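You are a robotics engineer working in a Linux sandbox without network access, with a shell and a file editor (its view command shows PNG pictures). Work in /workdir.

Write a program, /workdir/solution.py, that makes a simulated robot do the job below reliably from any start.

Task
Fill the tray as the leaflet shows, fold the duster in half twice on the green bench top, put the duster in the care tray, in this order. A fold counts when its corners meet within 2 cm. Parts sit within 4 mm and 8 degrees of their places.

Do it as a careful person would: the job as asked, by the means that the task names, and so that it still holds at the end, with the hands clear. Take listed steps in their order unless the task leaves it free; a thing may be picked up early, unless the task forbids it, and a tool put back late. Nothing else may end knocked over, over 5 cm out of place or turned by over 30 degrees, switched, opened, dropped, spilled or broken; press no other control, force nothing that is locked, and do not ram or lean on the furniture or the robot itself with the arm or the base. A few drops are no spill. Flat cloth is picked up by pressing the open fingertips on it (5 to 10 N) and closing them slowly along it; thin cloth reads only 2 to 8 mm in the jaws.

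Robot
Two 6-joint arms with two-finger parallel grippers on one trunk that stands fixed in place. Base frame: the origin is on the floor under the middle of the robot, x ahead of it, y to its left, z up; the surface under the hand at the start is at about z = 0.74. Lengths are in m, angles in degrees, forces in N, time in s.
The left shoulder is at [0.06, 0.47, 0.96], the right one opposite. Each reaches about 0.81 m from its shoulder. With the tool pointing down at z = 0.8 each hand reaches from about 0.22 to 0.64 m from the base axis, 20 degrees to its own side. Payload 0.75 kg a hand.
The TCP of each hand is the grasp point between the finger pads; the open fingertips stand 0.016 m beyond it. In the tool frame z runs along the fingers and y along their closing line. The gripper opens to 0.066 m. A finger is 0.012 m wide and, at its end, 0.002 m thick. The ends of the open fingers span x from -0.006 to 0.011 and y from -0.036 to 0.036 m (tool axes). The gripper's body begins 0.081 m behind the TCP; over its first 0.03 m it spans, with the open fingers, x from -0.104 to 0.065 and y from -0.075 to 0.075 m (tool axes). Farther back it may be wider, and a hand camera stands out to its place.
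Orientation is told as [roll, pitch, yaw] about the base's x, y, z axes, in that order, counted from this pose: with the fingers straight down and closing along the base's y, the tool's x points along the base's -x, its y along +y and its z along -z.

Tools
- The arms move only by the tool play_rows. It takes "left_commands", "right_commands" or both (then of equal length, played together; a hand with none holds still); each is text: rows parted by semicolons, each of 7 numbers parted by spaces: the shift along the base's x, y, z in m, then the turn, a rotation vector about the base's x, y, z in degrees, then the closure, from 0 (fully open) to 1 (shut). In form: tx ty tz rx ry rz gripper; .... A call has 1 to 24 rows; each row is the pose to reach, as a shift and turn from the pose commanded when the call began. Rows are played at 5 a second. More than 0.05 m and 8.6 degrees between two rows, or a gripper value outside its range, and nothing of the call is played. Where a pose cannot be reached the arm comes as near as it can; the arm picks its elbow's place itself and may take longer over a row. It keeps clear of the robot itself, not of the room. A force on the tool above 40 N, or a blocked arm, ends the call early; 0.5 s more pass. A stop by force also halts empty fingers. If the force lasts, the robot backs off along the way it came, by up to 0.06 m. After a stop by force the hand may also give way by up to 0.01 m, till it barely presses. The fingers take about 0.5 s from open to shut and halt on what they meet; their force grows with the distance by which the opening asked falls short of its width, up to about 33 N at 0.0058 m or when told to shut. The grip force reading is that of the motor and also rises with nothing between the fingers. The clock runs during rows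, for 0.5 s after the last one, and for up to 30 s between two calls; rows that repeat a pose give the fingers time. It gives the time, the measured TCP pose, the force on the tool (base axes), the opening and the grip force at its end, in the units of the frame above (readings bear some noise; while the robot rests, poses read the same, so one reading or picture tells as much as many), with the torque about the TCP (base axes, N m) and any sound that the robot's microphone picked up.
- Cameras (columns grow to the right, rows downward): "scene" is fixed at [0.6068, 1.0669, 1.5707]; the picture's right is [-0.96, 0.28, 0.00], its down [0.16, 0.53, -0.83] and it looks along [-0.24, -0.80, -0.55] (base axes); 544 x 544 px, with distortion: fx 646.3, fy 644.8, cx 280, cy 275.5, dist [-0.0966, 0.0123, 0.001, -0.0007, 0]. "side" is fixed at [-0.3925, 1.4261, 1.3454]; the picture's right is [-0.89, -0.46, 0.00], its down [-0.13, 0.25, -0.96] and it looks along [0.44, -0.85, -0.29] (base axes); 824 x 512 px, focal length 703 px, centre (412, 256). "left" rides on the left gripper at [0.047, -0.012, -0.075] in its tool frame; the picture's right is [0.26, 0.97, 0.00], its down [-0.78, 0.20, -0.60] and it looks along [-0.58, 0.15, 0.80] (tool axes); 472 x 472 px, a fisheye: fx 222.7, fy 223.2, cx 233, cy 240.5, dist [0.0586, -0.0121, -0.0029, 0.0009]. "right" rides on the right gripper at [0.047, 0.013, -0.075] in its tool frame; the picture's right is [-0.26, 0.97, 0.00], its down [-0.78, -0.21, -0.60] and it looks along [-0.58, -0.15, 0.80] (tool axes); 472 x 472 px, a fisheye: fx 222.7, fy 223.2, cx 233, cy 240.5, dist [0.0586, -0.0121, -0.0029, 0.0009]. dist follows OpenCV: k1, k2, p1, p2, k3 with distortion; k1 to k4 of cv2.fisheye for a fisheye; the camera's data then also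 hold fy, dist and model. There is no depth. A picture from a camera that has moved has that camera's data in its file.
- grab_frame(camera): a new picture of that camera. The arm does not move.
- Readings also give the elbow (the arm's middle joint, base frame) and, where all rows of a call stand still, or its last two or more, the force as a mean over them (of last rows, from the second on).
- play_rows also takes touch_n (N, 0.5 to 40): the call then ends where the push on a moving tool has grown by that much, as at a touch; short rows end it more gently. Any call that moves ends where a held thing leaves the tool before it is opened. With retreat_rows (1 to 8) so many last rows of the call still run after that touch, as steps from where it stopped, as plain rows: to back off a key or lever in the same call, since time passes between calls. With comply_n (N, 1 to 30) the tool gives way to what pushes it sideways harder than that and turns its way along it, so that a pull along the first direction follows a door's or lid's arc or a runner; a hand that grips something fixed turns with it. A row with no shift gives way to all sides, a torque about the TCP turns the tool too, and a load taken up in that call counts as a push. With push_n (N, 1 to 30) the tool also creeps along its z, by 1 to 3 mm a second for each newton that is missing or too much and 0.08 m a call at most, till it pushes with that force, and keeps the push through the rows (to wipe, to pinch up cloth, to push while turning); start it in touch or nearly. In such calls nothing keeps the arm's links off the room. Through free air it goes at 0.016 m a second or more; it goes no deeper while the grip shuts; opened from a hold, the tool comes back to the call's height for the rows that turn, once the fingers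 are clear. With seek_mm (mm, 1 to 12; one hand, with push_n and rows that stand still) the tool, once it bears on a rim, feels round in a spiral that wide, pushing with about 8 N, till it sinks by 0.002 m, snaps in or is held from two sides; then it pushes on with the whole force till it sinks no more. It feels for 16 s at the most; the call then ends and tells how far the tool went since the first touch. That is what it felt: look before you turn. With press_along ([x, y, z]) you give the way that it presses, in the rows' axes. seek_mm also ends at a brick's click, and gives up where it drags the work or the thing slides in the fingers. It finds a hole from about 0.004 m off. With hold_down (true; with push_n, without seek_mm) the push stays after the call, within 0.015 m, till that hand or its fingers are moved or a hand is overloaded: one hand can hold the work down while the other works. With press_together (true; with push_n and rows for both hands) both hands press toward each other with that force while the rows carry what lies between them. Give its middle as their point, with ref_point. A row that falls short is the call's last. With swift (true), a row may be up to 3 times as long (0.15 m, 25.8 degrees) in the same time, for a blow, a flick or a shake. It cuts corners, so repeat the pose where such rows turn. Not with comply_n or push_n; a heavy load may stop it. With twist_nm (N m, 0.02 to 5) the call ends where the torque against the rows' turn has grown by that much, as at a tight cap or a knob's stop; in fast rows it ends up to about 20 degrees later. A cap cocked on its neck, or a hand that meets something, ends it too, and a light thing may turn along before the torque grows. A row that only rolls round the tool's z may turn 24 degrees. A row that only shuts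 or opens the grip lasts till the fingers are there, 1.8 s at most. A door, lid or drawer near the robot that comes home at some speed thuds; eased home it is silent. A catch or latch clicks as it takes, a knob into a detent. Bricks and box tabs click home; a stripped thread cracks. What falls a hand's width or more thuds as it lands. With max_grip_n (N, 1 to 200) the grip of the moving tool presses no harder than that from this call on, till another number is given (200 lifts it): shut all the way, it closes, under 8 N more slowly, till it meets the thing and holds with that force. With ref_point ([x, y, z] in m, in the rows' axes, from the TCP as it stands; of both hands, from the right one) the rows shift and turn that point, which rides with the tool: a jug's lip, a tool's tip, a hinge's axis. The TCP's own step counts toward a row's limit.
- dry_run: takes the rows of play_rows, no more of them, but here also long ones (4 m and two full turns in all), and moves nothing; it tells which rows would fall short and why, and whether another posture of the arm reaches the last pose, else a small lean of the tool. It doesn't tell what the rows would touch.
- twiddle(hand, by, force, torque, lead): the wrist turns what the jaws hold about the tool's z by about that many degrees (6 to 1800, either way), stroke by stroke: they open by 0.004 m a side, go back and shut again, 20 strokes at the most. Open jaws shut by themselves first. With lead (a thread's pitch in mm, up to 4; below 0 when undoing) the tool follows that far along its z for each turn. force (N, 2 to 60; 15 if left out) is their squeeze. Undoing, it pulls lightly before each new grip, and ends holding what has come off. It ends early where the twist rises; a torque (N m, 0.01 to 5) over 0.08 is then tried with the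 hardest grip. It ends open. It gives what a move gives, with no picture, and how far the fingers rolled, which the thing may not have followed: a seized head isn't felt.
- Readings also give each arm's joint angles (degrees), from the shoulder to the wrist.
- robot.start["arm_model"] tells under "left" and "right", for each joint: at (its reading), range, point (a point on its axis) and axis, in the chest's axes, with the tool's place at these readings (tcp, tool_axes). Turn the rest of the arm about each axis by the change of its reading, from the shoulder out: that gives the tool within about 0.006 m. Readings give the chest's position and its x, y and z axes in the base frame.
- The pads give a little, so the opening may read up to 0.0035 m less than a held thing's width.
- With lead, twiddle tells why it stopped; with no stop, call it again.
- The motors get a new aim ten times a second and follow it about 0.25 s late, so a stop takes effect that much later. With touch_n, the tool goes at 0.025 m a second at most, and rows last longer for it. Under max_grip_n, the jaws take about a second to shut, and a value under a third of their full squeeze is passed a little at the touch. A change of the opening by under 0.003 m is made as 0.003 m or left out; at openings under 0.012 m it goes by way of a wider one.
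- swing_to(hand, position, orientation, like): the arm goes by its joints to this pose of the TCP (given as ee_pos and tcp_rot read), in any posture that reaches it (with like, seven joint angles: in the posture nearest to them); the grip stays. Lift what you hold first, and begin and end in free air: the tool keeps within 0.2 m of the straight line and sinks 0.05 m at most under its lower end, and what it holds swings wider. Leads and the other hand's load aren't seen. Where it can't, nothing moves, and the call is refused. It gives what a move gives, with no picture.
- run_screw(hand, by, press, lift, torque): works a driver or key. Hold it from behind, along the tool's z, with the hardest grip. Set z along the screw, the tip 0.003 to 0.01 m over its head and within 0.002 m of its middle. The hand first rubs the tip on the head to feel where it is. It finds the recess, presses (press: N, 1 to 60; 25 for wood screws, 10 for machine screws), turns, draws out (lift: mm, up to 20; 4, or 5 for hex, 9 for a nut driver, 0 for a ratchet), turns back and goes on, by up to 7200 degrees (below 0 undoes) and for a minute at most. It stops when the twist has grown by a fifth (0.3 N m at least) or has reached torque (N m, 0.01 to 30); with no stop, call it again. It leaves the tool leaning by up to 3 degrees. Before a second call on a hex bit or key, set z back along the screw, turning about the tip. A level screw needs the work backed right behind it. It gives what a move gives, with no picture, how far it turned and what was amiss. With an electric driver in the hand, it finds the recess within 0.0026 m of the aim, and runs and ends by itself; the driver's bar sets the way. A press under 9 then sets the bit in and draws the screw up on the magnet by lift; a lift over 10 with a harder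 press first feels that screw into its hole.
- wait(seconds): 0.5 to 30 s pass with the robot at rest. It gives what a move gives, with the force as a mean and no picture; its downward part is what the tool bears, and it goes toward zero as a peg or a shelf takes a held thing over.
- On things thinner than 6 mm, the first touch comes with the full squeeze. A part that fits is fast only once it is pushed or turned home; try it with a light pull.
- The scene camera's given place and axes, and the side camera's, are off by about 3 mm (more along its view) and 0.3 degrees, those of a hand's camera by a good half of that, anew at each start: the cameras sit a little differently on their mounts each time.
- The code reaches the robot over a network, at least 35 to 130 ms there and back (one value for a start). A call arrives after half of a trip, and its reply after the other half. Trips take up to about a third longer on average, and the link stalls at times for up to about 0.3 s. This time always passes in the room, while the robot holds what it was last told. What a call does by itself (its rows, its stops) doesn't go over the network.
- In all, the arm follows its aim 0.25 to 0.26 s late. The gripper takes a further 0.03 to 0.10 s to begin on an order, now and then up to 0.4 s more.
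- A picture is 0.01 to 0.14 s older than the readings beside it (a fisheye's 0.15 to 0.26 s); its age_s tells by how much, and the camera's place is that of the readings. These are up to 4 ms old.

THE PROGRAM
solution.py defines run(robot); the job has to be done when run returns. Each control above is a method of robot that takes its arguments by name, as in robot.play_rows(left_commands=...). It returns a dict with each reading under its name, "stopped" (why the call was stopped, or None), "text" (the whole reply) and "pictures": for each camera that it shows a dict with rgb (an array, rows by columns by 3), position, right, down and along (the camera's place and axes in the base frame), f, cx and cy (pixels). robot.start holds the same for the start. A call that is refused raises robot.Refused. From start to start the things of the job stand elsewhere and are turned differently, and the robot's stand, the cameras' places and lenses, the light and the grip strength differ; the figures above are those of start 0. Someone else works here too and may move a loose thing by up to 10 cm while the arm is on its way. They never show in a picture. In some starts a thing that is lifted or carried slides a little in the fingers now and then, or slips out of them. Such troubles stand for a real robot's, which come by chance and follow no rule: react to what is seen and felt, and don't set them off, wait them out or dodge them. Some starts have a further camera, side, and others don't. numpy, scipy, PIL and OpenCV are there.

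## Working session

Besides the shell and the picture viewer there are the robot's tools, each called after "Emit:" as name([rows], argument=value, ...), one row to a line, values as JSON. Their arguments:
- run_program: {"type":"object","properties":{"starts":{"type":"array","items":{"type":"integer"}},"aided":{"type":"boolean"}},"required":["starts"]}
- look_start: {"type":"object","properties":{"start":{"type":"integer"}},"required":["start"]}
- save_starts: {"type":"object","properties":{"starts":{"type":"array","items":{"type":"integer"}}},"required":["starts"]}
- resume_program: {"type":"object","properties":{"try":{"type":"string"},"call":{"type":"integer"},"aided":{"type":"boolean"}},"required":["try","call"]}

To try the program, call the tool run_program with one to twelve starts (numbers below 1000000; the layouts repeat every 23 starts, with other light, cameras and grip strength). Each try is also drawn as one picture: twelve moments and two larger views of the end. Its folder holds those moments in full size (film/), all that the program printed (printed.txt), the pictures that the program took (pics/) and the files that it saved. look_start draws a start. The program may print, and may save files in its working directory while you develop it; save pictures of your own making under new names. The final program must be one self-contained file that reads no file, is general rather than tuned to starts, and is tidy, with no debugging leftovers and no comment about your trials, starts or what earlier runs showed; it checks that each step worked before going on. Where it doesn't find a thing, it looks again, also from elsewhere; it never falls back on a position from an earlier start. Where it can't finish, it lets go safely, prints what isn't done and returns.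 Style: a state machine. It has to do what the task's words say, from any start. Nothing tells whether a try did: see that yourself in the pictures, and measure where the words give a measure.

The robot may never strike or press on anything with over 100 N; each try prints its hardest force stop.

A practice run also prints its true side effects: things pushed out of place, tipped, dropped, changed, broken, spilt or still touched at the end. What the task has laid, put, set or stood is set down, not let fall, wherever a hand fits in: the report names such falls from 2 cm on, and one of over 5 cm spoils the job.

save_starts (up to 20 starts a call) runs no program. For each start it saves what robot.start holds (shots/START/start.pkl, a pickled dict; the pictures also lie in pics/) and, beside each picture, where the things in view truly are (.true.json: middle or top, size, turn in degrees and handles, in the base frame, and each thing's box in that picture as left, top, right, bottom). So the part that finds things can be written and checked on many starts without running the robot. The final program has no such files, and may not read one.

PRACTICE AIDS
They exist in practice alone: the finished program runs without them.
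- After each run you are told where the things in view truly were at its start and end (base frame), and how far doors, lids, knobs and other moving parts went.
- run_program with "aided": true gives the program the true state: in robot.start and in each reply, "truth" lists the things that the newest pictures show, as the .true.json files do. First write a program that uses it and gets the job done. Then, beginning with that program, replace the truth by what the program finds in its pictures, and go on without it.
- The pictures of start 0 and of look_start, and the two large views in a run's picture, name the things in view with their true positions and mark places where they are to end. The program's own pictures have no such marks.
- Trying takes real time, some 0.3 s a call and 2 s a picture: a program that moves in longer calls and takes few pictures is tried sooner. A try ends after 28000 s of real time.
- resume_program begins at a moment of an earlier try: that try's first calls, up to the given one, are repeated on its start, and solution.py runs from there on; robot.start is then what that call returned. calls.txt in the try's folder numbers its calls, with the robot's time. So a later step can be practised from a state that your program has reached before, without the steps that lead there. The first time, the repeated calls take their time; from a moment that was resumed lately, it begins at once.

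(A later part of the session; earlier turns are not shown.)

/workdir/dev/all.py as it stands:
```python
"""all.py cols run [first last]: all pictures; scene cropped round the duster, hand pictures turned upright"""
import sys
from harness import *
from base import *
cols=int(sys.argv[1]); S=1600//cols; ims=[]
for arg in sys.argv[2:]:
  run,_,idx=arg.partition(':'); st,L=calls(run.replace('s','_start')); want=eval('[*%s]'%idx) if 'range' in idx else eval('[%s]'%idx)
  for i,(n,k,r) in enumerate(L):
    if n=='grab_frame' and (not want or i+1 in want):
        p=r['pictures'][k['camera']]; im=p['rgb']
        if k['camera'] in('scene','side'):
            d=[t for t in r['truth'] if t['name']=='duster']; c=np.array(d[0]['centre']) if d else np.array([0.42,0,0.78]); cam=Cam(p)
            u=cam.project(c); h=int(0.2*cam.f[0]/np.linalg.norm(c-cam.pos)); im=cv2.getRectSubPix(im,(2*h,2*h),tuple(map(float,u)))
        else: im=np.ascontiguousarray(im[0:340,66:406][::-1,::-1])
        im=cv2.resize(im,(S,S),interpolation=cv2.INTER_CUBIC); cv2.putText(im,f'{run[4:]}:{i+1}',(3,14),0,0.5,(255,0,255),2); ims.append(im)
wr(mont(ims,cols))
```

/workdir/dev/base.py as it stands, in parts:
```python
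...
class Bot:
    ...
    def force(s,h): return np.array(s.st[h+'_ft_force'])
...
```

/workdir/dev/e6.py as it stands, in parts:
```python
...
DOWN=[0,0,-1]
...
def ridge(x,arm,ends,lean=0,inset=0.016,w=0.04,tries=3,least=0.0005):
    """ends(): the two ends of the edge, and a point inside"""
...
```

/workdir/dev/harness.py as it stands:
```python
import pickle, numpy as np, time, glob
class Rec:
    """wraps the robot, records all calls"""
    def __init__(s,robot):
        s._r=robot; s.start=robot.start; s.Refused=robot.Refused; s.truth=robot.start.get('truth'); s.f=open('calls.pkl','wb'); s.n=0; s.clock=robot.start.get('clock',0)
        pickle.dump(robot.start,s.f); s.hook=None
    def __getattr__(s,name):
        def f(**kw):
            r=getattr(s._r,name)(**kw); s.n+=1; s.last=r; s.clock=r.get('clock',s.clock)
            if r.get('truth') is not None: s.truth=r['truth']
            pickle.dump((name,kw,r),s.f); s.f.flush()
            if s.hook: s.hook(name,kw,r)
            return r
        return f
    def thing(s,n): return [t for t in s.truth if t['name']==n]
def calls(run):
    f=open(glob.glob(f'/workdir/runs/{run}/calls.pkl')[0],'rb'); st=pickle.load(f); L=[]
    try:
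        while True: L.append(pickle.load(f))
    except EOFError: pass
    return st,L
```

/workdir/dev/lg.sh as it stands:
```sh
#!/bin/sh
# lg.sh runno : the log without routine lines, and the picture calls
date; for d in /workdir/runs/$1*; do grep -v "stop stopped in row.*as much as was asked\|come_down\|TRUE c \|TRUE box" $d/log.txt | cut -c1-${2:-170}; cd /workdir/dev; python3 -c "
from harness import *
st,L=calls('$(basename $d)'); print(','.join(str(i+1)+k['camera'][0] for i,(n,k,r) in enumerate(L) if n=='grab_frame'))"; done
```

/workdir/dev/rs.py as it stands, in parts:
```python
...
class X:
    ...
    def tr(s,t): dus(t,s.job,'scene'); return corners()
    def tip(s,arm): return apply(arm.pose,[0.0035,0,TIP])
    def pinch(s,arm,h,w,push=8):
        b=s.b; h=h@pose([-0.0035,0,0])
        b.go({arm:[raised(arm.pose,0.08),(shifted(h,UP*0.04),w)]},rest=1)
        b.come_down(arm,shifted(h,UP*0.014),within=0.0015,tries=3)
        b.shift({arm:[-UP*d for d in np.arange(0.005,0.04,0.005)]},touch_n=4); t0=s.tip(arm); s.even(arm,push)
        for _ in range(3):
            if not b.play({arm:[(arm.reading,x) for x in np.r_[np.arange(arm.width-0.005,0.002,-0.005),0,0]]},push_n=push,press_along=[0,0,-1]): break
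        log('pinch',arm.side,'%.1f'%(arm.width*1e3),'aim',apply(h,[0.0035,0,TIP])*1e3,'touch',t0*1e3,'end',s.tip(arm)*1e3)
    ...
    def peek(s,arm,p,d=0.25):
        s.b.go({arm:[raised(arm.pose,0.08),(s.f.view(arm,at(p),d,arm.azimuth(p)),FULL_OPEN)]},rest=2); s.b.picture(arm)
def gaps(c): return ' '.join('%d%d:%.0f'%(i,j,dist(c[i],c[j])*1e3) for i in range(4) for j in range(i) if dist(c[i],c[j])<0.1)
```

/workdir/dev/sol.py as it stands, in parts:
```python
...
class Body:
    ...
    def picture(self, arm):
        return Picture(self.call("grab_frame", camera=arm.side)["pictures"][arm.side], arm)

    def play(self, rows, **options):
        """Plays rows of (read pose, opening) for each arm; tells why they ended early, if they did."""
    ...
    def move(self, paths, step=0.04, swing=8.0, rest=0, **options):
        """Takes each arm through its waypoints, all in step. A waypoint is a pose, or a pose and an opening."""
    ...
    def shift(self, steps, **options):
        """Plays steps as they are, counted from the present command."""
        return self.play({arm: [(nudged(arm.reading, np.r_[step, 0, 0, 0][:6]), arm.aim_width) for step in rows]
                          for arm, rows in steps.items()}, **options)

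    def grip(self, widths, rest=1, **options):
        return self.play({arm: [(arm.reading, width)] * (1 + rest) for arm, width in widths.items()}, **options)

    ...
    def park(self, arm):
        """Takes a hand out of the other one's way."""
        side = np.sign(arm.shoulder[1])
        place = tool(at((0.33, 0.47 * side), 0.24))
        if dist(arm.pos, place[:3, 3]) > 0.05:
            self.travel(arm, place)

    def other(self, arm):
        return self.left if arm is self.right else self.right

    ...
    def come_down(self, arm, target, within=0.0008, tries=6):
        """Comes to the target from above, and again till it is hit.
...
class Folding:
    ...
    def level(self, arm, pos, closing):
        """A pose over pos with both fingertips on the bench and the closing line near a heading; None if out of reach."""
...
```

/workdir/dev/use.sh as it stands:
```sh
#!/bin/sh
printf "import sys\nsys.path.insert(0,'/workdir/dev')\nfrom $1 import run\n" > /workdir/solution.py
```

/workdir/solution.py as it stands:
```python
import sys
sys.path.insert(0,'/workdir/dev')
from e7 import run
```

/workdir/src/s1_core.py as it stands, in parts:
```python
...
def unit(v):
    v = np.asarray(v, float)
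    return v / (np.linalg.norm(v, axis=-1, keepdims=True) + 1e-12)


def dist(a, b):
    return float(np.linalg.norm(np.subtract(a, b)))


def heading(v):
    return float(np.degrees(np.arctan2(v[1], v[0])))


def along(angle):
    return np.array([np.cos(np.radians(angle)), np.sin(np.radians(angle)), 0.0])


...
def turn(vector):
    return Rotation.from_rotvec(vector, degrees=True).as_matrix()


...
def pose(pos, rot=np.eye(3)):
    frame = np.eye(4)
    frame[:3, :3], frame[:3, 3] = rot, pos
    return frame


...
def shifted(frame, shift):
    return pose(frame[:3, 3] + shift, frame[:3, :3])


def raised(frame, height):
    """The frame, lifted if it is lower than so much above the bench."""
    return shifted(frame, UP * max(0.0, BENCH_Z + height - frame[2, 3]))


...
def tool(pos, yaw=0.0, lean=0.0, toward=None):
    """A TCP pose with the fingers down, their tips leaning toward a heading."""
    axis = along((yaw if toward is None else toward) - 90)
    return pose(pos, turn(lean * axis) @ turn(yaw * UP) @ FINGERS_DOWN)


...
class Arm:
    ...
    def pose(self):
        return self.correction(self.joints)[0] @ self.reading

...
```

View /workdir/dev/a.png

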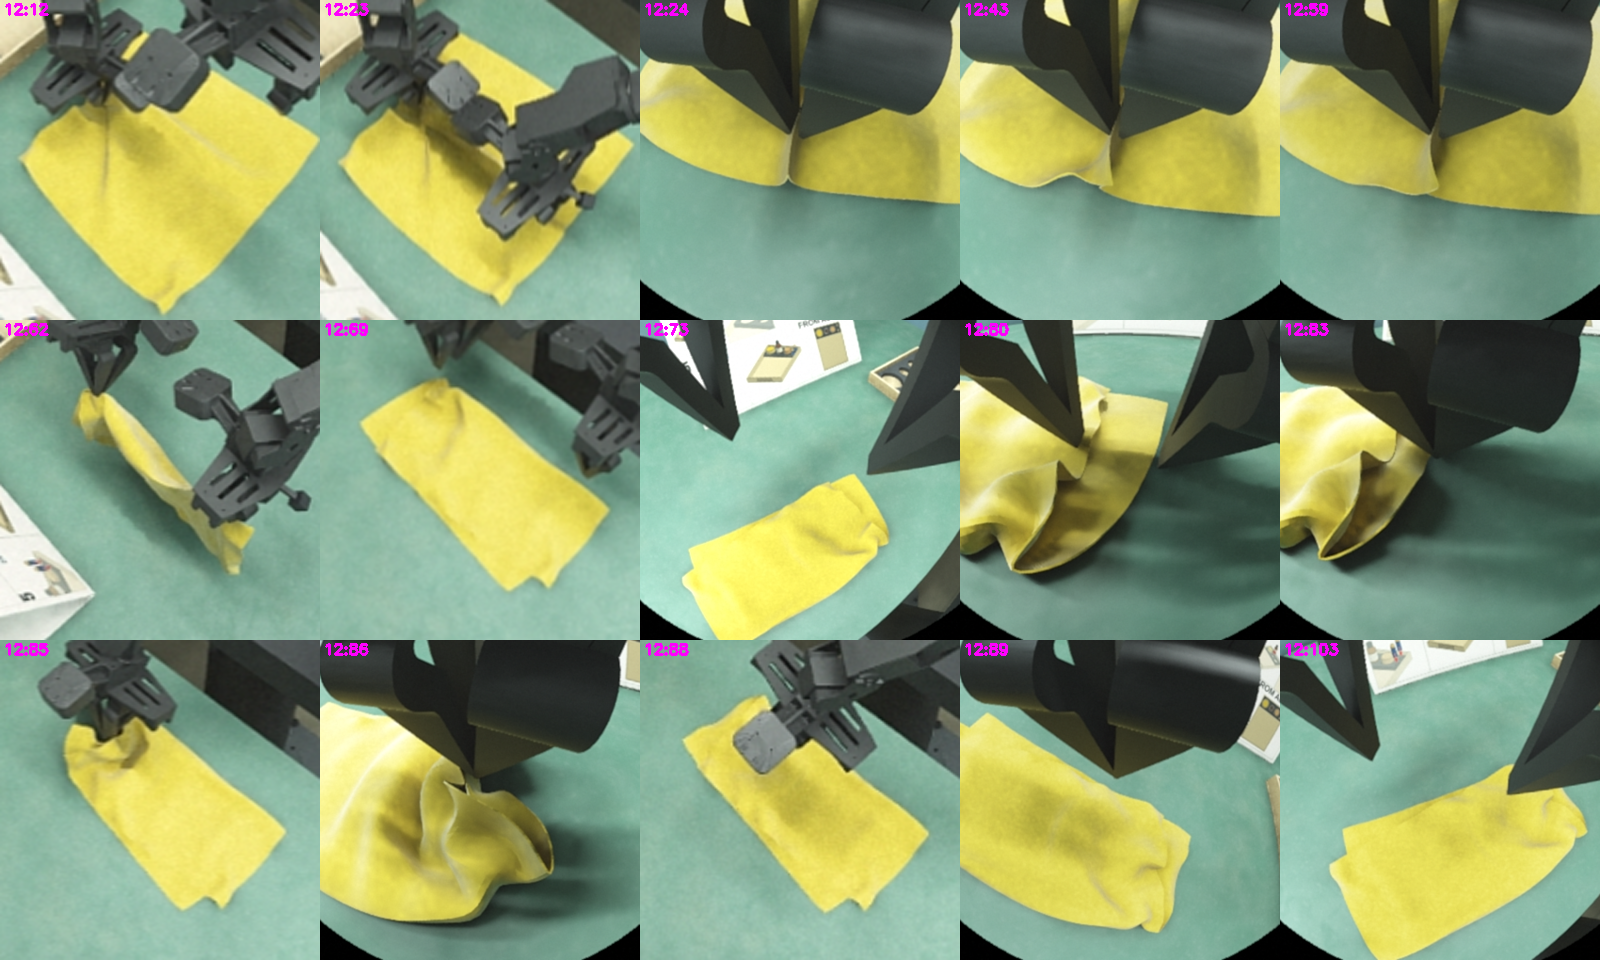

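```bash
cd /workdir/dev; grep "TRUE" ../runs/021*/log.txt | tail -9; grep -n "TRUE\|pinch" ../runs/019*/log.txt | tail -7; ls ../runs | head -40 | tr '\n' ' '; cat exp_f1.py; cat ../runs/00[5-9]*/printed.txt | grep -i -A0 "fold\|carry\|TRUE" | head -40
```

```text
29 365   TRUE box ('(463 72 741) (375 -190 741) (358 -210 741) (462 64 743)', 0.5, 0.755)
38 378   TRUE turned ('(510 2 741) (309 -178 741) (284 -188 741) (505 -6 742)', 0.49, 0.755)
40 380   TRUE turned ('(528 -44 741) (280 -158 741) (254 -159 741) (521 -49 742)', 0.49, 0.755)
42 381   TRUE turned ('(528 -44 741) (281 -157 741) (254 -158 741) (521 -49 743)', 0.5, 0.755)
46 387   TRUE box ('(528 -44 741) (281 -157 741) (254 -158 741) (521 -49 743)', 0.5, 0.755)
60 415   TRUE box ('(525 -62 741) (303 -162 741) (276 -165 741) (520 -64 742)', 0.48, 0.76)
62 415   TRUE box ('(525 -62 741) (303 -162 741) (276 -165 741) (520 -64 742)', 0.48, 0.76)
70 432   TRUE box ('(521 -49 741) (291 -152 741) (262 -149 741) (517 -51 742)', 0.45, 0.761)
74 437   TRUE hanging ('(547 -105 782) (532 -128 820) (478 4 741) (524 -11 741)', 0.13, 0.935)
13:26 333   TRUE laid ('(396 161 744) (416 -120 741) (424 -138 741) (393 126 761)', 0.46, 0.778)
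15:29 336   TRUE fold1 ('(400 162 745) (415 -120 741) (423 -137 741) (396 128 761)', 0.48, 0.781)
20:42 365 pinch right 2.7 aim [338.5    8.25 740.  ] touch [338.5145   8.9918 741.9295] end [341.2199  13.2596 741.9547]
21:43 365   TRUE pinched ('(400 165 745) (410 -106 741) (416 -124 741) (397 128 761)', 0.46, 0.763)
22:46 368   TRUE hanging ('(355 143 747) (383 -23 741) (424 21 741) (403 96 755)', 0.19, 0.894)
23:49 372   TRUE laid ('(332 61 746) (391 -107 741) (443 -77 741) (417 -12 763)', 0.3, 0.778)
24:52 375   TRUE fold2 ('(332 61 746) (391 -107 741) (443 -77 741) (417 -11 763)', 0.3, 0.775)
003_start0 004_start0 004_start10 004_start3 005_start0 005_start6 006_start0 006_start14 006_start3 006_start6 007_start0 007_start14 007_start3 008_start0 009_start0 009_start10 009_start3 010_start0 010_start10 010_start3 011_start0 011_start1 011_start10 011_start11 012_start10 012_start11 012_start12 012_start15 012_start16 012_start2 012_start20 012_start3 012_start4 012_start5 012_start7 012_start9 013_start1 014_start0 014_start12 014_start13 from sol import *
from harness import *
np.set_printoptions(precision=1,suppress=True,linewidth=200)
K=np.r_[[1e3]*3,1,1,1]
def run(robot):
    r=Rec(robot); b=Body(r); R=b.right
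    S={'cmd':R.reading.copy()}
    def rows(frames,**o):
        t=';'.join(' '.join('%.6f'%x for x in np.r_[offset(S['cmd'],f),1]) for f in frames)
        rep=b.call('play_rows',right_commands=t,**o); S['cmd']=frames[-1]
        if rep['stopped']: print('STOP',rep['stopped'][:40]); S['cmd']=R.reading.copy()
    def line(a,c,n): return [nudged(a,offset(a,c)*s) for s in np.arange(1,n+1)/n]
    def go(T,step=0.04):
        o=offset(S['cmd'],T); rows(line(S['cmd'],T,int(max(dist(o[:3],0)/step,dist(o[3:],0)/8))+1))
    T=tool([0.53,-0.33,0.87],0)
    go(tool([0.4,-0.3,1.0])); go(shifted(T,[0,0,0.05]))
    rep=b.call('dry_run',right_commands='-0.3 0 -0.1 0 0 0 1;0.4 0 0 0 0 0 1'); print({k:v for k,v in rep.items() if k!='truth'})
    rep=b.call('dry_run',right_commands='-0.03 0 -0.01 0 0 0 1'); print({k:v for k,v in rep.items() if k!='truth'})
    def say(tag,E): print(tag,' | '.join('%.1f %.1f %.1f'%tuple(e[:3]) for e in E))
    # A: one-way approach, same command, ends at different depths
    for name,pre,opt in (('plain',np.zeros(6),{}),('pre',np.array([0.008,0.012,0,3,0,3]),{}),('pre touch',np.array([0.008,0.012,0,3,0,3]),dict(touch_n=15))):
        E=[]
        for d in (0,0,0,0.004,0.008,0.012):
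            top=nudged(shifted(T,[0,0,0.045]),pre); go(top,0.02)
            mid=shifted(T,[0,0,0.024]); end=shifted(T,[0,0,-d])
            rows(line(top,mid,4)+line(mid,end,round((0.024+d)/0.004)),**opt)
            E.append(offset(end,R.reading)*K)
        say(name,E)
    # B: creep
    for gain,st in ((1,0.003),(0.5,0.003),(1,0.006),(0,0.003)):
        go(shifted(T,[0,0,0.07]),0.02); go(shifted(T,[0,0,0.03]),0.01); E=[]
        here=shifted(T,[0,0,0.03])
        for k in range(9):
            e=offset(R.reading,here); e[2]=0; here=shifted(here,[0,0,-st])
            rows([nudged(S['cmd'],e*gain+[0,0,-st,0,0,0])]); E.append(offset(here,R.reading)*K)
        say('creep %s %s'%(gain,st),E)
    # C: dither
    E=[]
    for k in range(6):
        rng=np.random.default_rng(k); go(shifted(T,np.r_[rng.normal(size=2)*0.02,0.03]))
        v=np.array([0.008,0.008,0.01,2.5,0,2.5])
        rows([nudged(T,v*s) for s in (1,-0.85,0.7,-0.58,0.46,-0.36,0.27,-0.19,0.12,-0.06,0,0)]); E.append(offset(T,R.reading)*K)
    say('dither',E)
    E=[]
    for k in range(4): b.call('wait',seconds=1); E.append(offset(T,R.reading)*K)
    say('wait',E); print(r.clock)
154 fold1 held (531 94 769) (586 111 741) (457 -154 741) (297 66 747) 0.61 0.777
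161 fold1 (562 132 744) (586 111 741) (457 -154 741) (297 66 747) 0.62 0.768
--
181 fold2 held (565 141 742) (591 119 741) (461 -146 741) (301 73 747) 0.62 0.768
186 fold2 (565 141 742) (591 119 741) (461 -146 741) (301 73 747) 0.62 0.768
--
139 fold1 held (285 171 742) (434 243 741) (616 85 741) (444 17 741) 0.52 0.779
145 fold1 (285 171 742) (434 243 741) (618 89 741) (444 17 741) 0.52 0.779
--
165 fold2 held (297 187 742) (455 255 741) (618 79 741) (444 17 741) 0.55 0.779
170 fold2 (297 187 742) (455 255 741) (618 79 741) (444 17 741) 0.55 0.779
--
162 fold1 held (435 93 754) (498 147 767) (511 58 741) (483 73 741) 0.16 0.784
167 fold1 (403 87 741) (495 159 761) (510 56 741) (482 74 741) 0.19 0.789
--
176 fold2 held (403 87 741) (495 159 761) (510 56 741) (482 74 741) 0.19 0.789
179 fold2 (403 87 741) (495 159 761) (510 56 741) (482 74 741) 0.19 0.789
--
170 fold1 held (604 125 751) (571 126 769) (540 -117 775) (545 -145 749) 0.42 0.775
175 fold1 (604 124 750) (558 145 752) (512 -131 743) (544 -146 750) 0.42 0.763
--
200 fold2 held (602 122 746) (564 146 750) (553 102 786) (573 77 753) 0.19 0.79
--
206 fold2 (603 120 741) (565 146 747) (558 114 771) (579 79 755) 0.2 0.776
--
  true [-105.  777.   11.]
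--
  true [-98. 413.  13.]
--
  true [ 64. 332.  26.]
--
  true [-30. 234.  22.]
--
  true [ 27. 316.   8.]
--
  true [108.  85.  15.]
--
  true [72. -6. 31.]
--
  true [109. -41.  26.]
```

```bash
cd /workdir/dev; cat > e8.py <<'E'
from e6 import *
def fold1(x,y=0.0):
    b,f,L,R=x.b,x.f,x.L,x.R
    c=x.tr('start'); m=c.mean(0); x.idx=idx=np.argsort([heading(q-m) for q in c])   # near-right, far-right, far-left, near-left
    def ends(i,j):
        def g(): c=x.tr('c')[idx]; return c[i],c[j],c.mean(0)
        return g
    ridge(x,L,ends(3,2),15,inset=0.012,tries=2); ridge(x,R,ends(0,1),15,inset=0.012,tries=2)
    span=dist(x.tip(L),x.tip(R)); log('span',span*1e3)
    def both(C): return {a:[pose(at((X_,y+s*span/2),z),turn([0,-l,0]))@tool([0,0,0],-90*s,15)@pose([-0.0035,0,-TIP]) for X_,z,l in C] for a,s in ((L,1),(R,-1))}
    b.go({a:[shifted(a.pose,UP*0.14)] for a in b.arms},step=0.02)
    b.go(both([(0.53,0.17,20)]),step=0.02,rest=3); x.tr('hanging'); log(L.force,R.force,dist(x.tip(L),x.tip(R))*1e3)
    for k in range(3):
        b.shift({L:[[0,0.004,0],[0,0.008,0]],R:[[0,-0.004,0],[0,-0.008,0]]}); span=dist(x.tip(L),x.tip(R)); log(L.force,R.force,span*1e3,L.width,R.width)
        if span>0.256 or R.force[1]-L.force[1]>8: break
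    x.tr('stretched')
    log(b.move(both([(0.52,0.13,25),(0.47,0.08,25),(0.40,0.035,25),(0.35,0.012,20),(0.33,0.004,20)]),step=0.02,rest=2)); x.tr('laid'); log(x.tip(L)*1e3,x.tip(R)*1e3)
    b.grip({L:0.03,R:0.03},rest=2); b.shift({a:[UP*d for d in (0.01,0.025,0.04,0.07)] for a in b.arms}); c=x.tr('fold1'); log(gaps(c))
def run(robot):
    x=X(robot,'014_start12'); b,f,L,R=x.b,x.f,x.L,x.R
    fold1(x); b.park(R); x.peek(L,(0.4,0),0.33)
    for arm,w,push,sy in ((L,0.066,8,0.08),(R,0.054,8,-0.08),(L,0.054,14,0.0)):
        b.park(b.other(arm)); c=x.tr('before')[x.idx]; a,e=(c[0]+c[1])/2,(c[2]+c[3])/2; u=unit((e-a)*[1,1,0]); n=np.cross(UP,u)
        p=at((a+e)/2+sy*u+0.025*n); h=f.level(arm,p,heading(u)); x.pinch(arm,h,w,push); x.tr('pinched'); b.picture(arm)
        b.shift({arm:[UP*d for d in (0.02,0.04,0.06,0.075)]}); x.tr('lifted'); b.picture(arm); log('width %.1f'%(arm.width*1e3))
        b.shift({arm:[-UP*d for d in np.arange(0.005,0.09,0.005)]},touch_n=4)
        x.b.play({arm:[(arm.reading,v) for v in np.arange(0.012,0.067,0.006)]},push_n=4,press_along=DOWN); x.b.shift({arm:[UP*0.02,UP*0.04]})
    x.tr('end'); x.peek(L,(0.4,0),0.33)
E
./use.sh e8
```

```text
(no output)
```

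Emit:
resume_program(try="014_start12", call=146, aided=true)

```text
start 12: the program ran to its end; ended at 502 s after 98 calls; force stops 0; side effects: none; picture: runs/024_start12/film.png
truly, at the start (base frame, m): wax tin middle [0.403, 0.401, 0.755], turned 11.0 degrees; oil bottle middle [0.42, 0.073, 0.782], turned 129.0 degrees; cork sanding block middle [0.39, 0.154, 0.757], turned -96.0 degrees; filler stick middle [0.329, -0.009, 0.766], turned -48.0 degrees; filler stick middle [0.29, 0.257, 0.766], turned -122.0 degrees; duster middle [0.545, 0.223, 0.759], its own corners [[0.529, 0.342, 0.741], [0.517, 0.245, 0.741], [0.643, 0.135, 0.741], [0.479, 0.232, 0.769]], 22% lying open; green bench top top [0.608, -0.05, 0.74], turned -90.0 degrees; care tray top [0.391, -0.375, 0.744], turned -90.0 degrees; care tray middle [0.428, -0.375, 0.755], turned -90.0 degrees; leaflet middle [0.751, -0.102, 0.873], turned -93.0 degrees
truly, at the end (base frame, m): wax tin middle [0.506, 0.736, 0.755], turned 23.0 degrees; oil bottle middle [0.312, 0.737, 0.782], turned -170.0 degrees; cork sanding block middle [0.457, 0.736, 0.757], turned -53.0 degrees; filler stick middle [0.37, 0.737, 0.766], turned 13.0 degrees; filler stick middle [0.413, 0.736, 0.766], turned -80.0 degrees; duster middle [0.4, -0.011, 0.744], its own corners [[0.491, 0.113, 0.741], [0.443, -0.107, 0.742], [0.44, -0.165, 0.741], [0.486, 0.105, 0.744]], 48% lying open; green bench top top [0.608, -0.05, 0.74], turned -90.0 degrees; care tray top [0.391, -0.375, 0.744], turned -90.0 degrees; care tray middle [0.428, -0.375, 0.755], turned -90.0 degrees; leaflet middle [0.751, -0.102, 0.873], turned -93.0 degrees
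```

```bash
/workdir/dev/lg.sh 024
```

```text
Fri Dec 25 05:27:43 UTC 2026
1 311   TRUE start ('(592 126 741) (597 -136 741) (316 -161 741) (307 127 741)', 0.95, 0.754)
9 325 even 0.16:0.33 0.24:0.99 0.24:0.24
10 338 pinch left 2.2 aim [449.4579 114.5001 740.    ] touch [449.1389 112.9997 743.335 ] end [451.1636 110.8127 743.0078]
11 338 RIDGE 124 133
22 355 even -0.01:-0.44 -0.20:-0.61 -0.20:-0.42 0.09:0.50 0.09:0.39
23 360 pinch right 1.9 aim [ 455.1151 -135.5327  740.    ] touch [ 455.63   -135.585   743.7801] end [ 457.9864 -133.7479  744.306 ]
24 360 RIDGE 111 121
25 360 span 244.6487524812806
28 364   TRUE hanging ('(538 133 776) (539 -138 785) (539 -163 793) (545 128 773)', 0.12, 0.918)
28 364 [ 0.8 -0.8 -1.2] [ 0.4  0.1 -0.8] 243.15662726514552
29 365 [ 3.1 -2.2 -1.5] [ 2.9  2.4 -0.7] 252.8385333801622 0.0019 0.0019
30 366 [ 2.8 -4.9 -0.5] [ 2.8  4.1 -0.7] 255.96002714549064 0.0019 0.0019
31 366   TRUE stretched ('(533 135 781) (528 -132 787) (522 -158 797) (536 132 777)', 0.08, 0.922)
32 371 None
33 371   TRUE laid ('(464 141 741) (453 -134 741) (426 -158 741) (456 134 743)', 0.47, 0.768)
33 371 [330.1569 129.7393 757.9103] [ 331.5051 -130.1287  759.2655]
36 373   TRUE fold1 ('(463 144 741) (452 -131 741) (425 -155 741) (455 136 743)', 0.5, 0.755)
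36 373 21:36 30:11
40 380   TRUE before ('(463 144 741) (452 -131 741) (425 -155 741) (455 136 743)', 0.5, 0.755)
48 392 even -0.21:-1.08 -0.21:-0.66 -0.21:-1.15 0.29:0.40 0.29:0.36
49 402 pinch left 8.9 aim [429.5952  80.0972 740.    ] touch [429.7843  81.2212 742.5244] end [431.1115  76.8055 741.8833]
50 402   TRUE pinched ('(462 118 741) (463 -115 741) (440 -137 741) (457 117 743)', 0.46, 0.762)
53 404   TRUE lifted ('(462 91 742) (474 -90 741) (453 -114 741) (459 87 743)', 0.42, 0.807)
54 404 width 7.0
59 415   TRUE before ('(469 150 741) (459 -117 741) (435 -138 741) (471 128 742)', 0.49, 0.756)
67 432 even 0.11:1.41 0.50:0.99 0.01:0.08
68 451 pinch right 1.6 aim [426.7138 -71.8041 740.    ] touch [426.6091 -70.5723 743.0841] end [430.1893 -66.0068 742.9545]
69 451   TRUE pinched ('(473 151 741) (465 -101 741) (443 -116 741) (473 132 742)', 0.46, 0.757)
72 452   TRUE lifted ('(479 135 741) (458 -83 765) (446 -139 741) (474 123 745)', 0.46, 0.804)
73 452 width 1.6
78 464   TRUE before ('(479 128 741) (440 -107 742) (439 -164 741) (475 117 745)', 0.49, 0.76)
86 479 even -0.81:-0.98 -1.23:-1.06 -0.11:-0.60 0.10:-0.10
87 486 pinch left 2.4 aim [433.51    -2.9041 740.    ] touch [435.006   -5.4079 743.298 ] end [441.7624 -15.059  742.6434]
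88 486   TRUE pinched ('(500 90 741) (455 -93 742) (462 -150 741) (493 83 744)', 0.44, 0.771)
91 487   TRUE lifted ('(494 96 741) (450 -67 742) (462 -123 741) (488 89 744)', 0.42, 0.804)
92 487 width 2.4
96 499   TRUE end ('(491 113 741) (443 -107 742) (440 -165 741) (486 105 744)', 0.48, 0.761)
1s,2s,11s,12l,13s,24s,25r,28s,31s,33s,36s,39l,40s,50s,51l,53s,54l,59s,69s,70r,72s,73r,78s,88s,89l,91s,92l,96s,98l
```

```bash
cd /workdir/dev; python3 all.py 5 024s12:12,25,31,36,39,50,51,53,54,70,73,89,91,92,98
```

```text
(no output)
```

View /workdir/dev/a.png

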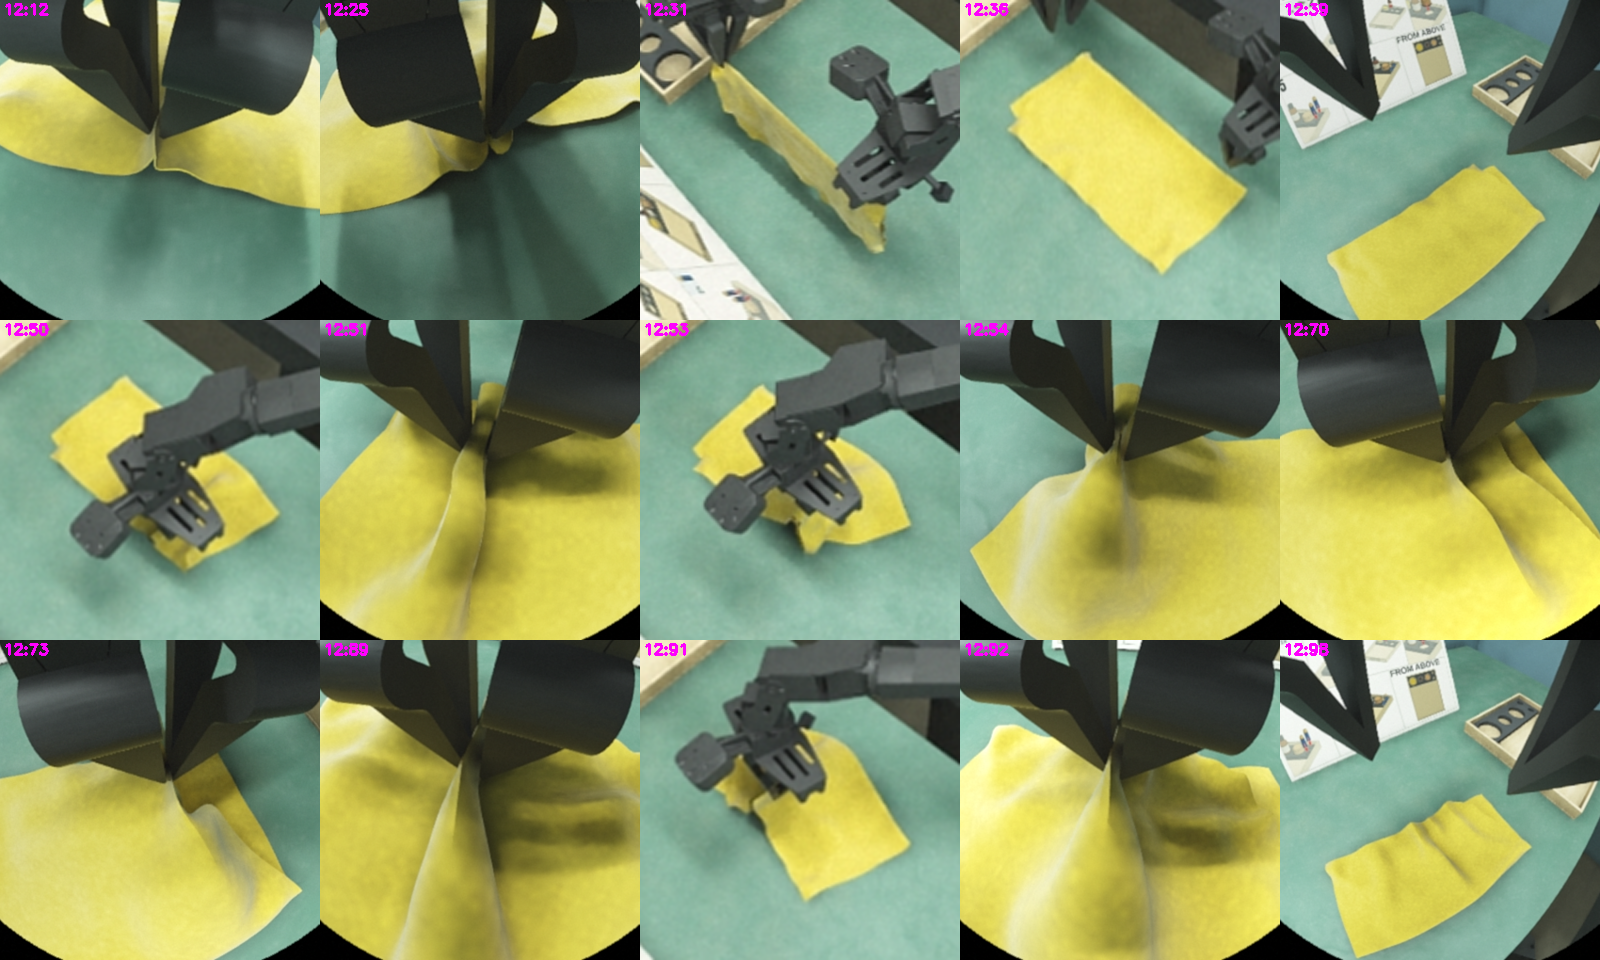

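```bash
cd /workdir/dev; cat > e9.py <<'E'
from e6 import *
def H(arm,p,pitch,trail=0,yaw=0,roll=0):
    s=np.sign(arm.shoulder[1])
    return pose(p,turn(UP*yaw)@turn([0,-trail,0]))@tool([0,0,0],-90*s,pitch)@pose([-0.0035,0,-TIP])
def scoop(x,arm,p,yaw,pitch,t,w,push=8):
    """p: the middle between the fingers; the inner finger is the far one"""
    b=x.b; h=H(arm,at(p,t/2),pitch,np.degrees(t/(w+0.003)),yaw); ax=np.cross(along(yaw),UP)
    b.go({arm:[raised(arm.pose,0.08),(shifted(h,UP*0.04),w)]},rest=1)
    b.come_down(arm,shifted(h,UP*0.014),within=0.0015,tries=3)
    b.shift({arm:[-UP*d for d in np.arange(0.005,0.04,0.005)]},touch_n=4); out=[]; step=0
    for _ in range(8):
        b.shift({arm:[np.r_[0,0,0,ax*step]]*3},push_n=push,press_along=DOWN,ref_point=list(arm.pose[:3,2]*TIP))
        u=-(arm.torque@ax)/(max(arm.force[2],3)*(arm.width/2+0.003)); out.append('%.1f:%.2f'%(np.degrees(np.arcsin(arm.pose[2,1])),u))
        if arm.force[2]<push-2.5: step=0; continue
        if abs(u)<0.55: break
        step=-np.sign(u)*0.7
    log('even',*out); b.picture(arm)
    for _ in range(3):
        if not b.play({arm:[(arm.reading,v) for v in np.r_[np.arange(arm.width-0.005,0.002,-0.005),0,0]]},push_n=push,press_along=DOWN): break
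    log('scoop %.1f'%(arm.width*1e3),x.tip(arm)*1e3); b.shift({arm:[UP*0.01,UP*0.025]}); b.picture(arm); x.tr('scooped')
def carry(x,pitch,held,target,full,X0=0.30):
    b,L,R=x.b,x.L,x.R; span=dist(x.tip(L),x.tip(R)); y=(x.tip(L)[1]+x.tip(R)[1])/2
    def both(C): return {a:[H(a,at((X_,y+s*span/2),z),pitch,l) for X_,z,l in C] for a,s in ((L,1),(R,-1))}
    log(b.move(both([(0.36,0.12,0),(0.4,0.25,0),(0.36,0.33,0),(X0,0.33,0)]),step=0.025,rest=2)); x.tr('hanging')
    for k in range(4):
        if span>full or R.force[1]-L.force[1]>6: break
        b.shift({L:[[0,0.003,0],[0,0.006,0]],R:[[0,-0.003,0],[0,-0.006,0]]}); span=dist(x.tip(L),x.tip(R)); log(L.force,R.force,span*1e3)
    log(b.move(both([(X0+0.02,0.29,0),(X0+0.15,0.17,0),(X0+0.19,0.135,0)]),step=0.02,rest=2)); x.tr('half')
    for back,z,l in ((0.1,0.11,10),(0.06,0.07,20),(0.03,0.04,30),(0.012,0.02,35),(0.01,0.006,35)):
        c=x.tr('c'); T={a:c[target[a]].mean(0) for a in (L,R)}; u=unit((T[L]-T[R])*[1,1,0]); m=(T[L]+T[R])/2; n=np.cross(u,UP)
        log(b.move({a:[H(a,at(m+n*back+u*s*span/2,z),pitch,l,heading(n))] for a,s in ((L,1),(R,-1))},step=0.015,rest=2),x.tip(L)*1e3,x.tip(R)*1e3); x.tr('back')
        if z<0.05: b.picture(L); b.picture(R)
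    b.grip({L:0.016,R:0.016},rest=2); b.shift({a:[-n*d+UP*d*0.8 for d in (0.008,0.016,0.03,0.05)] for a in b.arms}); c=x.tr('fold'); log(gaps(c))
def run(robot):
    x=X(robot,'014_start12'); b,f,L,R=x.b,x.f,x.L,x.R
    c=x.tr('start'); m=c.mean(0); nr,fr,fl,nl=np.argsort([heading(q-m) for q in c])
    for arm,i,j in ((L,nl,nr),(R,nr,nl)):
        c=x.tr('c'); u=unit((c[nl]-c[nr])*[1,1,0]); n=np.cross(u,UP)
        scoop(x,arm,c[i]+unit(c[j]-c[i])*0.012+n*0.008,heading(n),15,0.0025,0.03)
    carry(x,15,None,{L:[fl],R:[fr]},0.262)
    b.park(R); x.peek(L,(0.4,0),0.3)
E
./use.sh e9
```

```text
(no output)
```

Emit:
resume_program(try="014_start12", call=146, aided=true)

```text
start 12: the program ran to its end; ended at 386 s after 67 calls; force stops 0; side effects: none; picture: runs/025_start12/film.png
truly, at the start (base frame, m): wax tin middle [0.403, 0.401, 0.755], turned 11.0 degrees; oil bottle middle [0.42, 0.073, 0.782], turned 129.0 degrees; cork sanding block middle [0.39, 0.154, 0.757], turned -96.0 degrees; filler stick middle [0.329, -0.009, 0.766], turned -48.0 degrees; filler stick middle [0.29, 0.257, 0.766], turned -122.0 degrees; duster middle [0.545, 0.223, 0.759], its own corners [[0.529, 0.342, 0.741], [0.517, 0.245, 0.741], [0.643, 0.135, 0.741], [0.479, 0.232, 0.769]], 22% lying open; green bench top top [0.608, -0.05, 0.74], turned -90.0 degrees; care tray top [0.391, -0.375, 0.744], turned -90.0 degrees; care tray middle [0.428, -0.375, 0.755], turned -90.0 degrees; leaflet middle [0.751, -0.102, 0.873], turned -93.0 degrees
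truly, at the end (base frame, m): wax tin middle [0.506, 0.736, 0.755], turned 23.0 degrees; oil bottle middle [0.312, 0.737, 0.782], turned -170.0 degrees; cork sanding block middle [0.457, 0.736, 0.757], turned -53.0 degrees; filler stick middle [0.37, 0.737, 0.766], turned 13.0 degrees; filler stick middle [0.413, 0.736, 0.766], turned -80.0 degrees; duster middle [0.379, 0.146, 0.755], its own corners [[0.291, 0.198, 0.741], [0.45, 0.053, 0.741], [0.326, 0.153, 0.743], [0.324, 0.266, 0.741]], 29% lying open; green bench top top [0.608, -0.05, 0.74], turned -90.0 degrees; care tray top [0.391, -0.375, 0.744], turned -90.0 degrees; care tray middle [0.428, -0.375, 0.755], turned -90.0 degrees; leaflet middle [0.751, -0.102, 0.873], turned -93.0 degrees
```

```bash
/workdir/dev/lg.sh 025
```

```text
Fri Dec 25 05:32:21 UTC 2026
1 311   TRUE start ('(592 126 741) (597 -136 741) (316 -161 741) (307 127 741)', 0.95, 0.754)
14 331 even 4.6:1.40 4.0:0.75 3.5:0.81 2.5:-0.13 2.5:0.86 1.7:-1.39 2.1:0.59 1.8:-1.17
16 334 scoop 1.6 [315.3515 111.7859 743.3031]
19 335   TRUE scooped ('(576 147 741) (590 -126 741) (305 -152 741) (314 123 752)', 0.94, 0.763)
31 352 even -4.2:1.18 -3.7:-0.70 -3.7:1.10 -3.2:-0.90 -3.1:1.12 -2.3:-0.91 -2.3:0.72 -1.6:-0.48
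33 356 scoop 0.0 [ 313.9249 -140.961   743.8099]
36 357   TRUE scooped ('(578 145 741) (582 -132 741) (297 -148 741) (314 124 753)', 0.93, 0.764)
37 361 None
38 361   TRUE hanging ('(256 134 805) (355 3 741) (253 166 847) (306 120 1061)', 0.21, 1.072)
39 365 None
40 365   TRUE half ('(372 209 746) (356 -2 741) (369 157 746) (490 124 878)', 0.3, 0.889)
42 368 None [472.8694 224.5429 841.5817] [454.4492 -34.8258 848.5653]
43 368   TRUE back ('(347 219 741) (413 16 741) (352 162 744) (479 227 838)', 0.31, 0.849)
45 370 None [398.6633 264.6001 815.8215] [479.0683   8.4631 808.749 ]
46 370   TRUE back ('(312 210 741) (442 40 741) (336 159 744) (402 268 811)', 0.29, 0.822)
48 373 None [322.9371 243.4336 790.1135] [478.7705  41.3199 780.7196]
49 373   TRUE back ('(295 200 741) (448 50 741) (328 153 743) (326 249 786)', 0.27, 0.803)
53 374 left hand out of reach, approached as far as the arm can: row 2 (row 2: the arm would meet the robot's body; short by 0.014 m and 2.0 degrees) [311.626  242.7205 7
54 374   TRUE back ('(291 198 741) (450 53 741) (326 153 743) (314 248 778)', 0.26, 0.798)
58 375 left hand out of reach, approached as far as the arm can: row 1 (row 1: the arm would meet the robot's body; short by 0.013 m and 2.0 degrees) [311.8227 242.1853 7
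59 375   TRUE back ('(291 198 741) (450 53 741) (326 153 743) (314 248 778)', 0.26, 0.798)
64 378   TRUE fold ('(291 198 741) (450 53 741) (326 153 743) (324 266 741)', 0.29, 0.796)
64 378 20:57 30:76
1s,2s,15l,18l,19s,20s,32r,35r,36s,38s,40s,41s,43s,44s,46s,47s,49s,50l,51r,52s,54s,55l,56r,57s,59s,60l,61r,64s,67l
```

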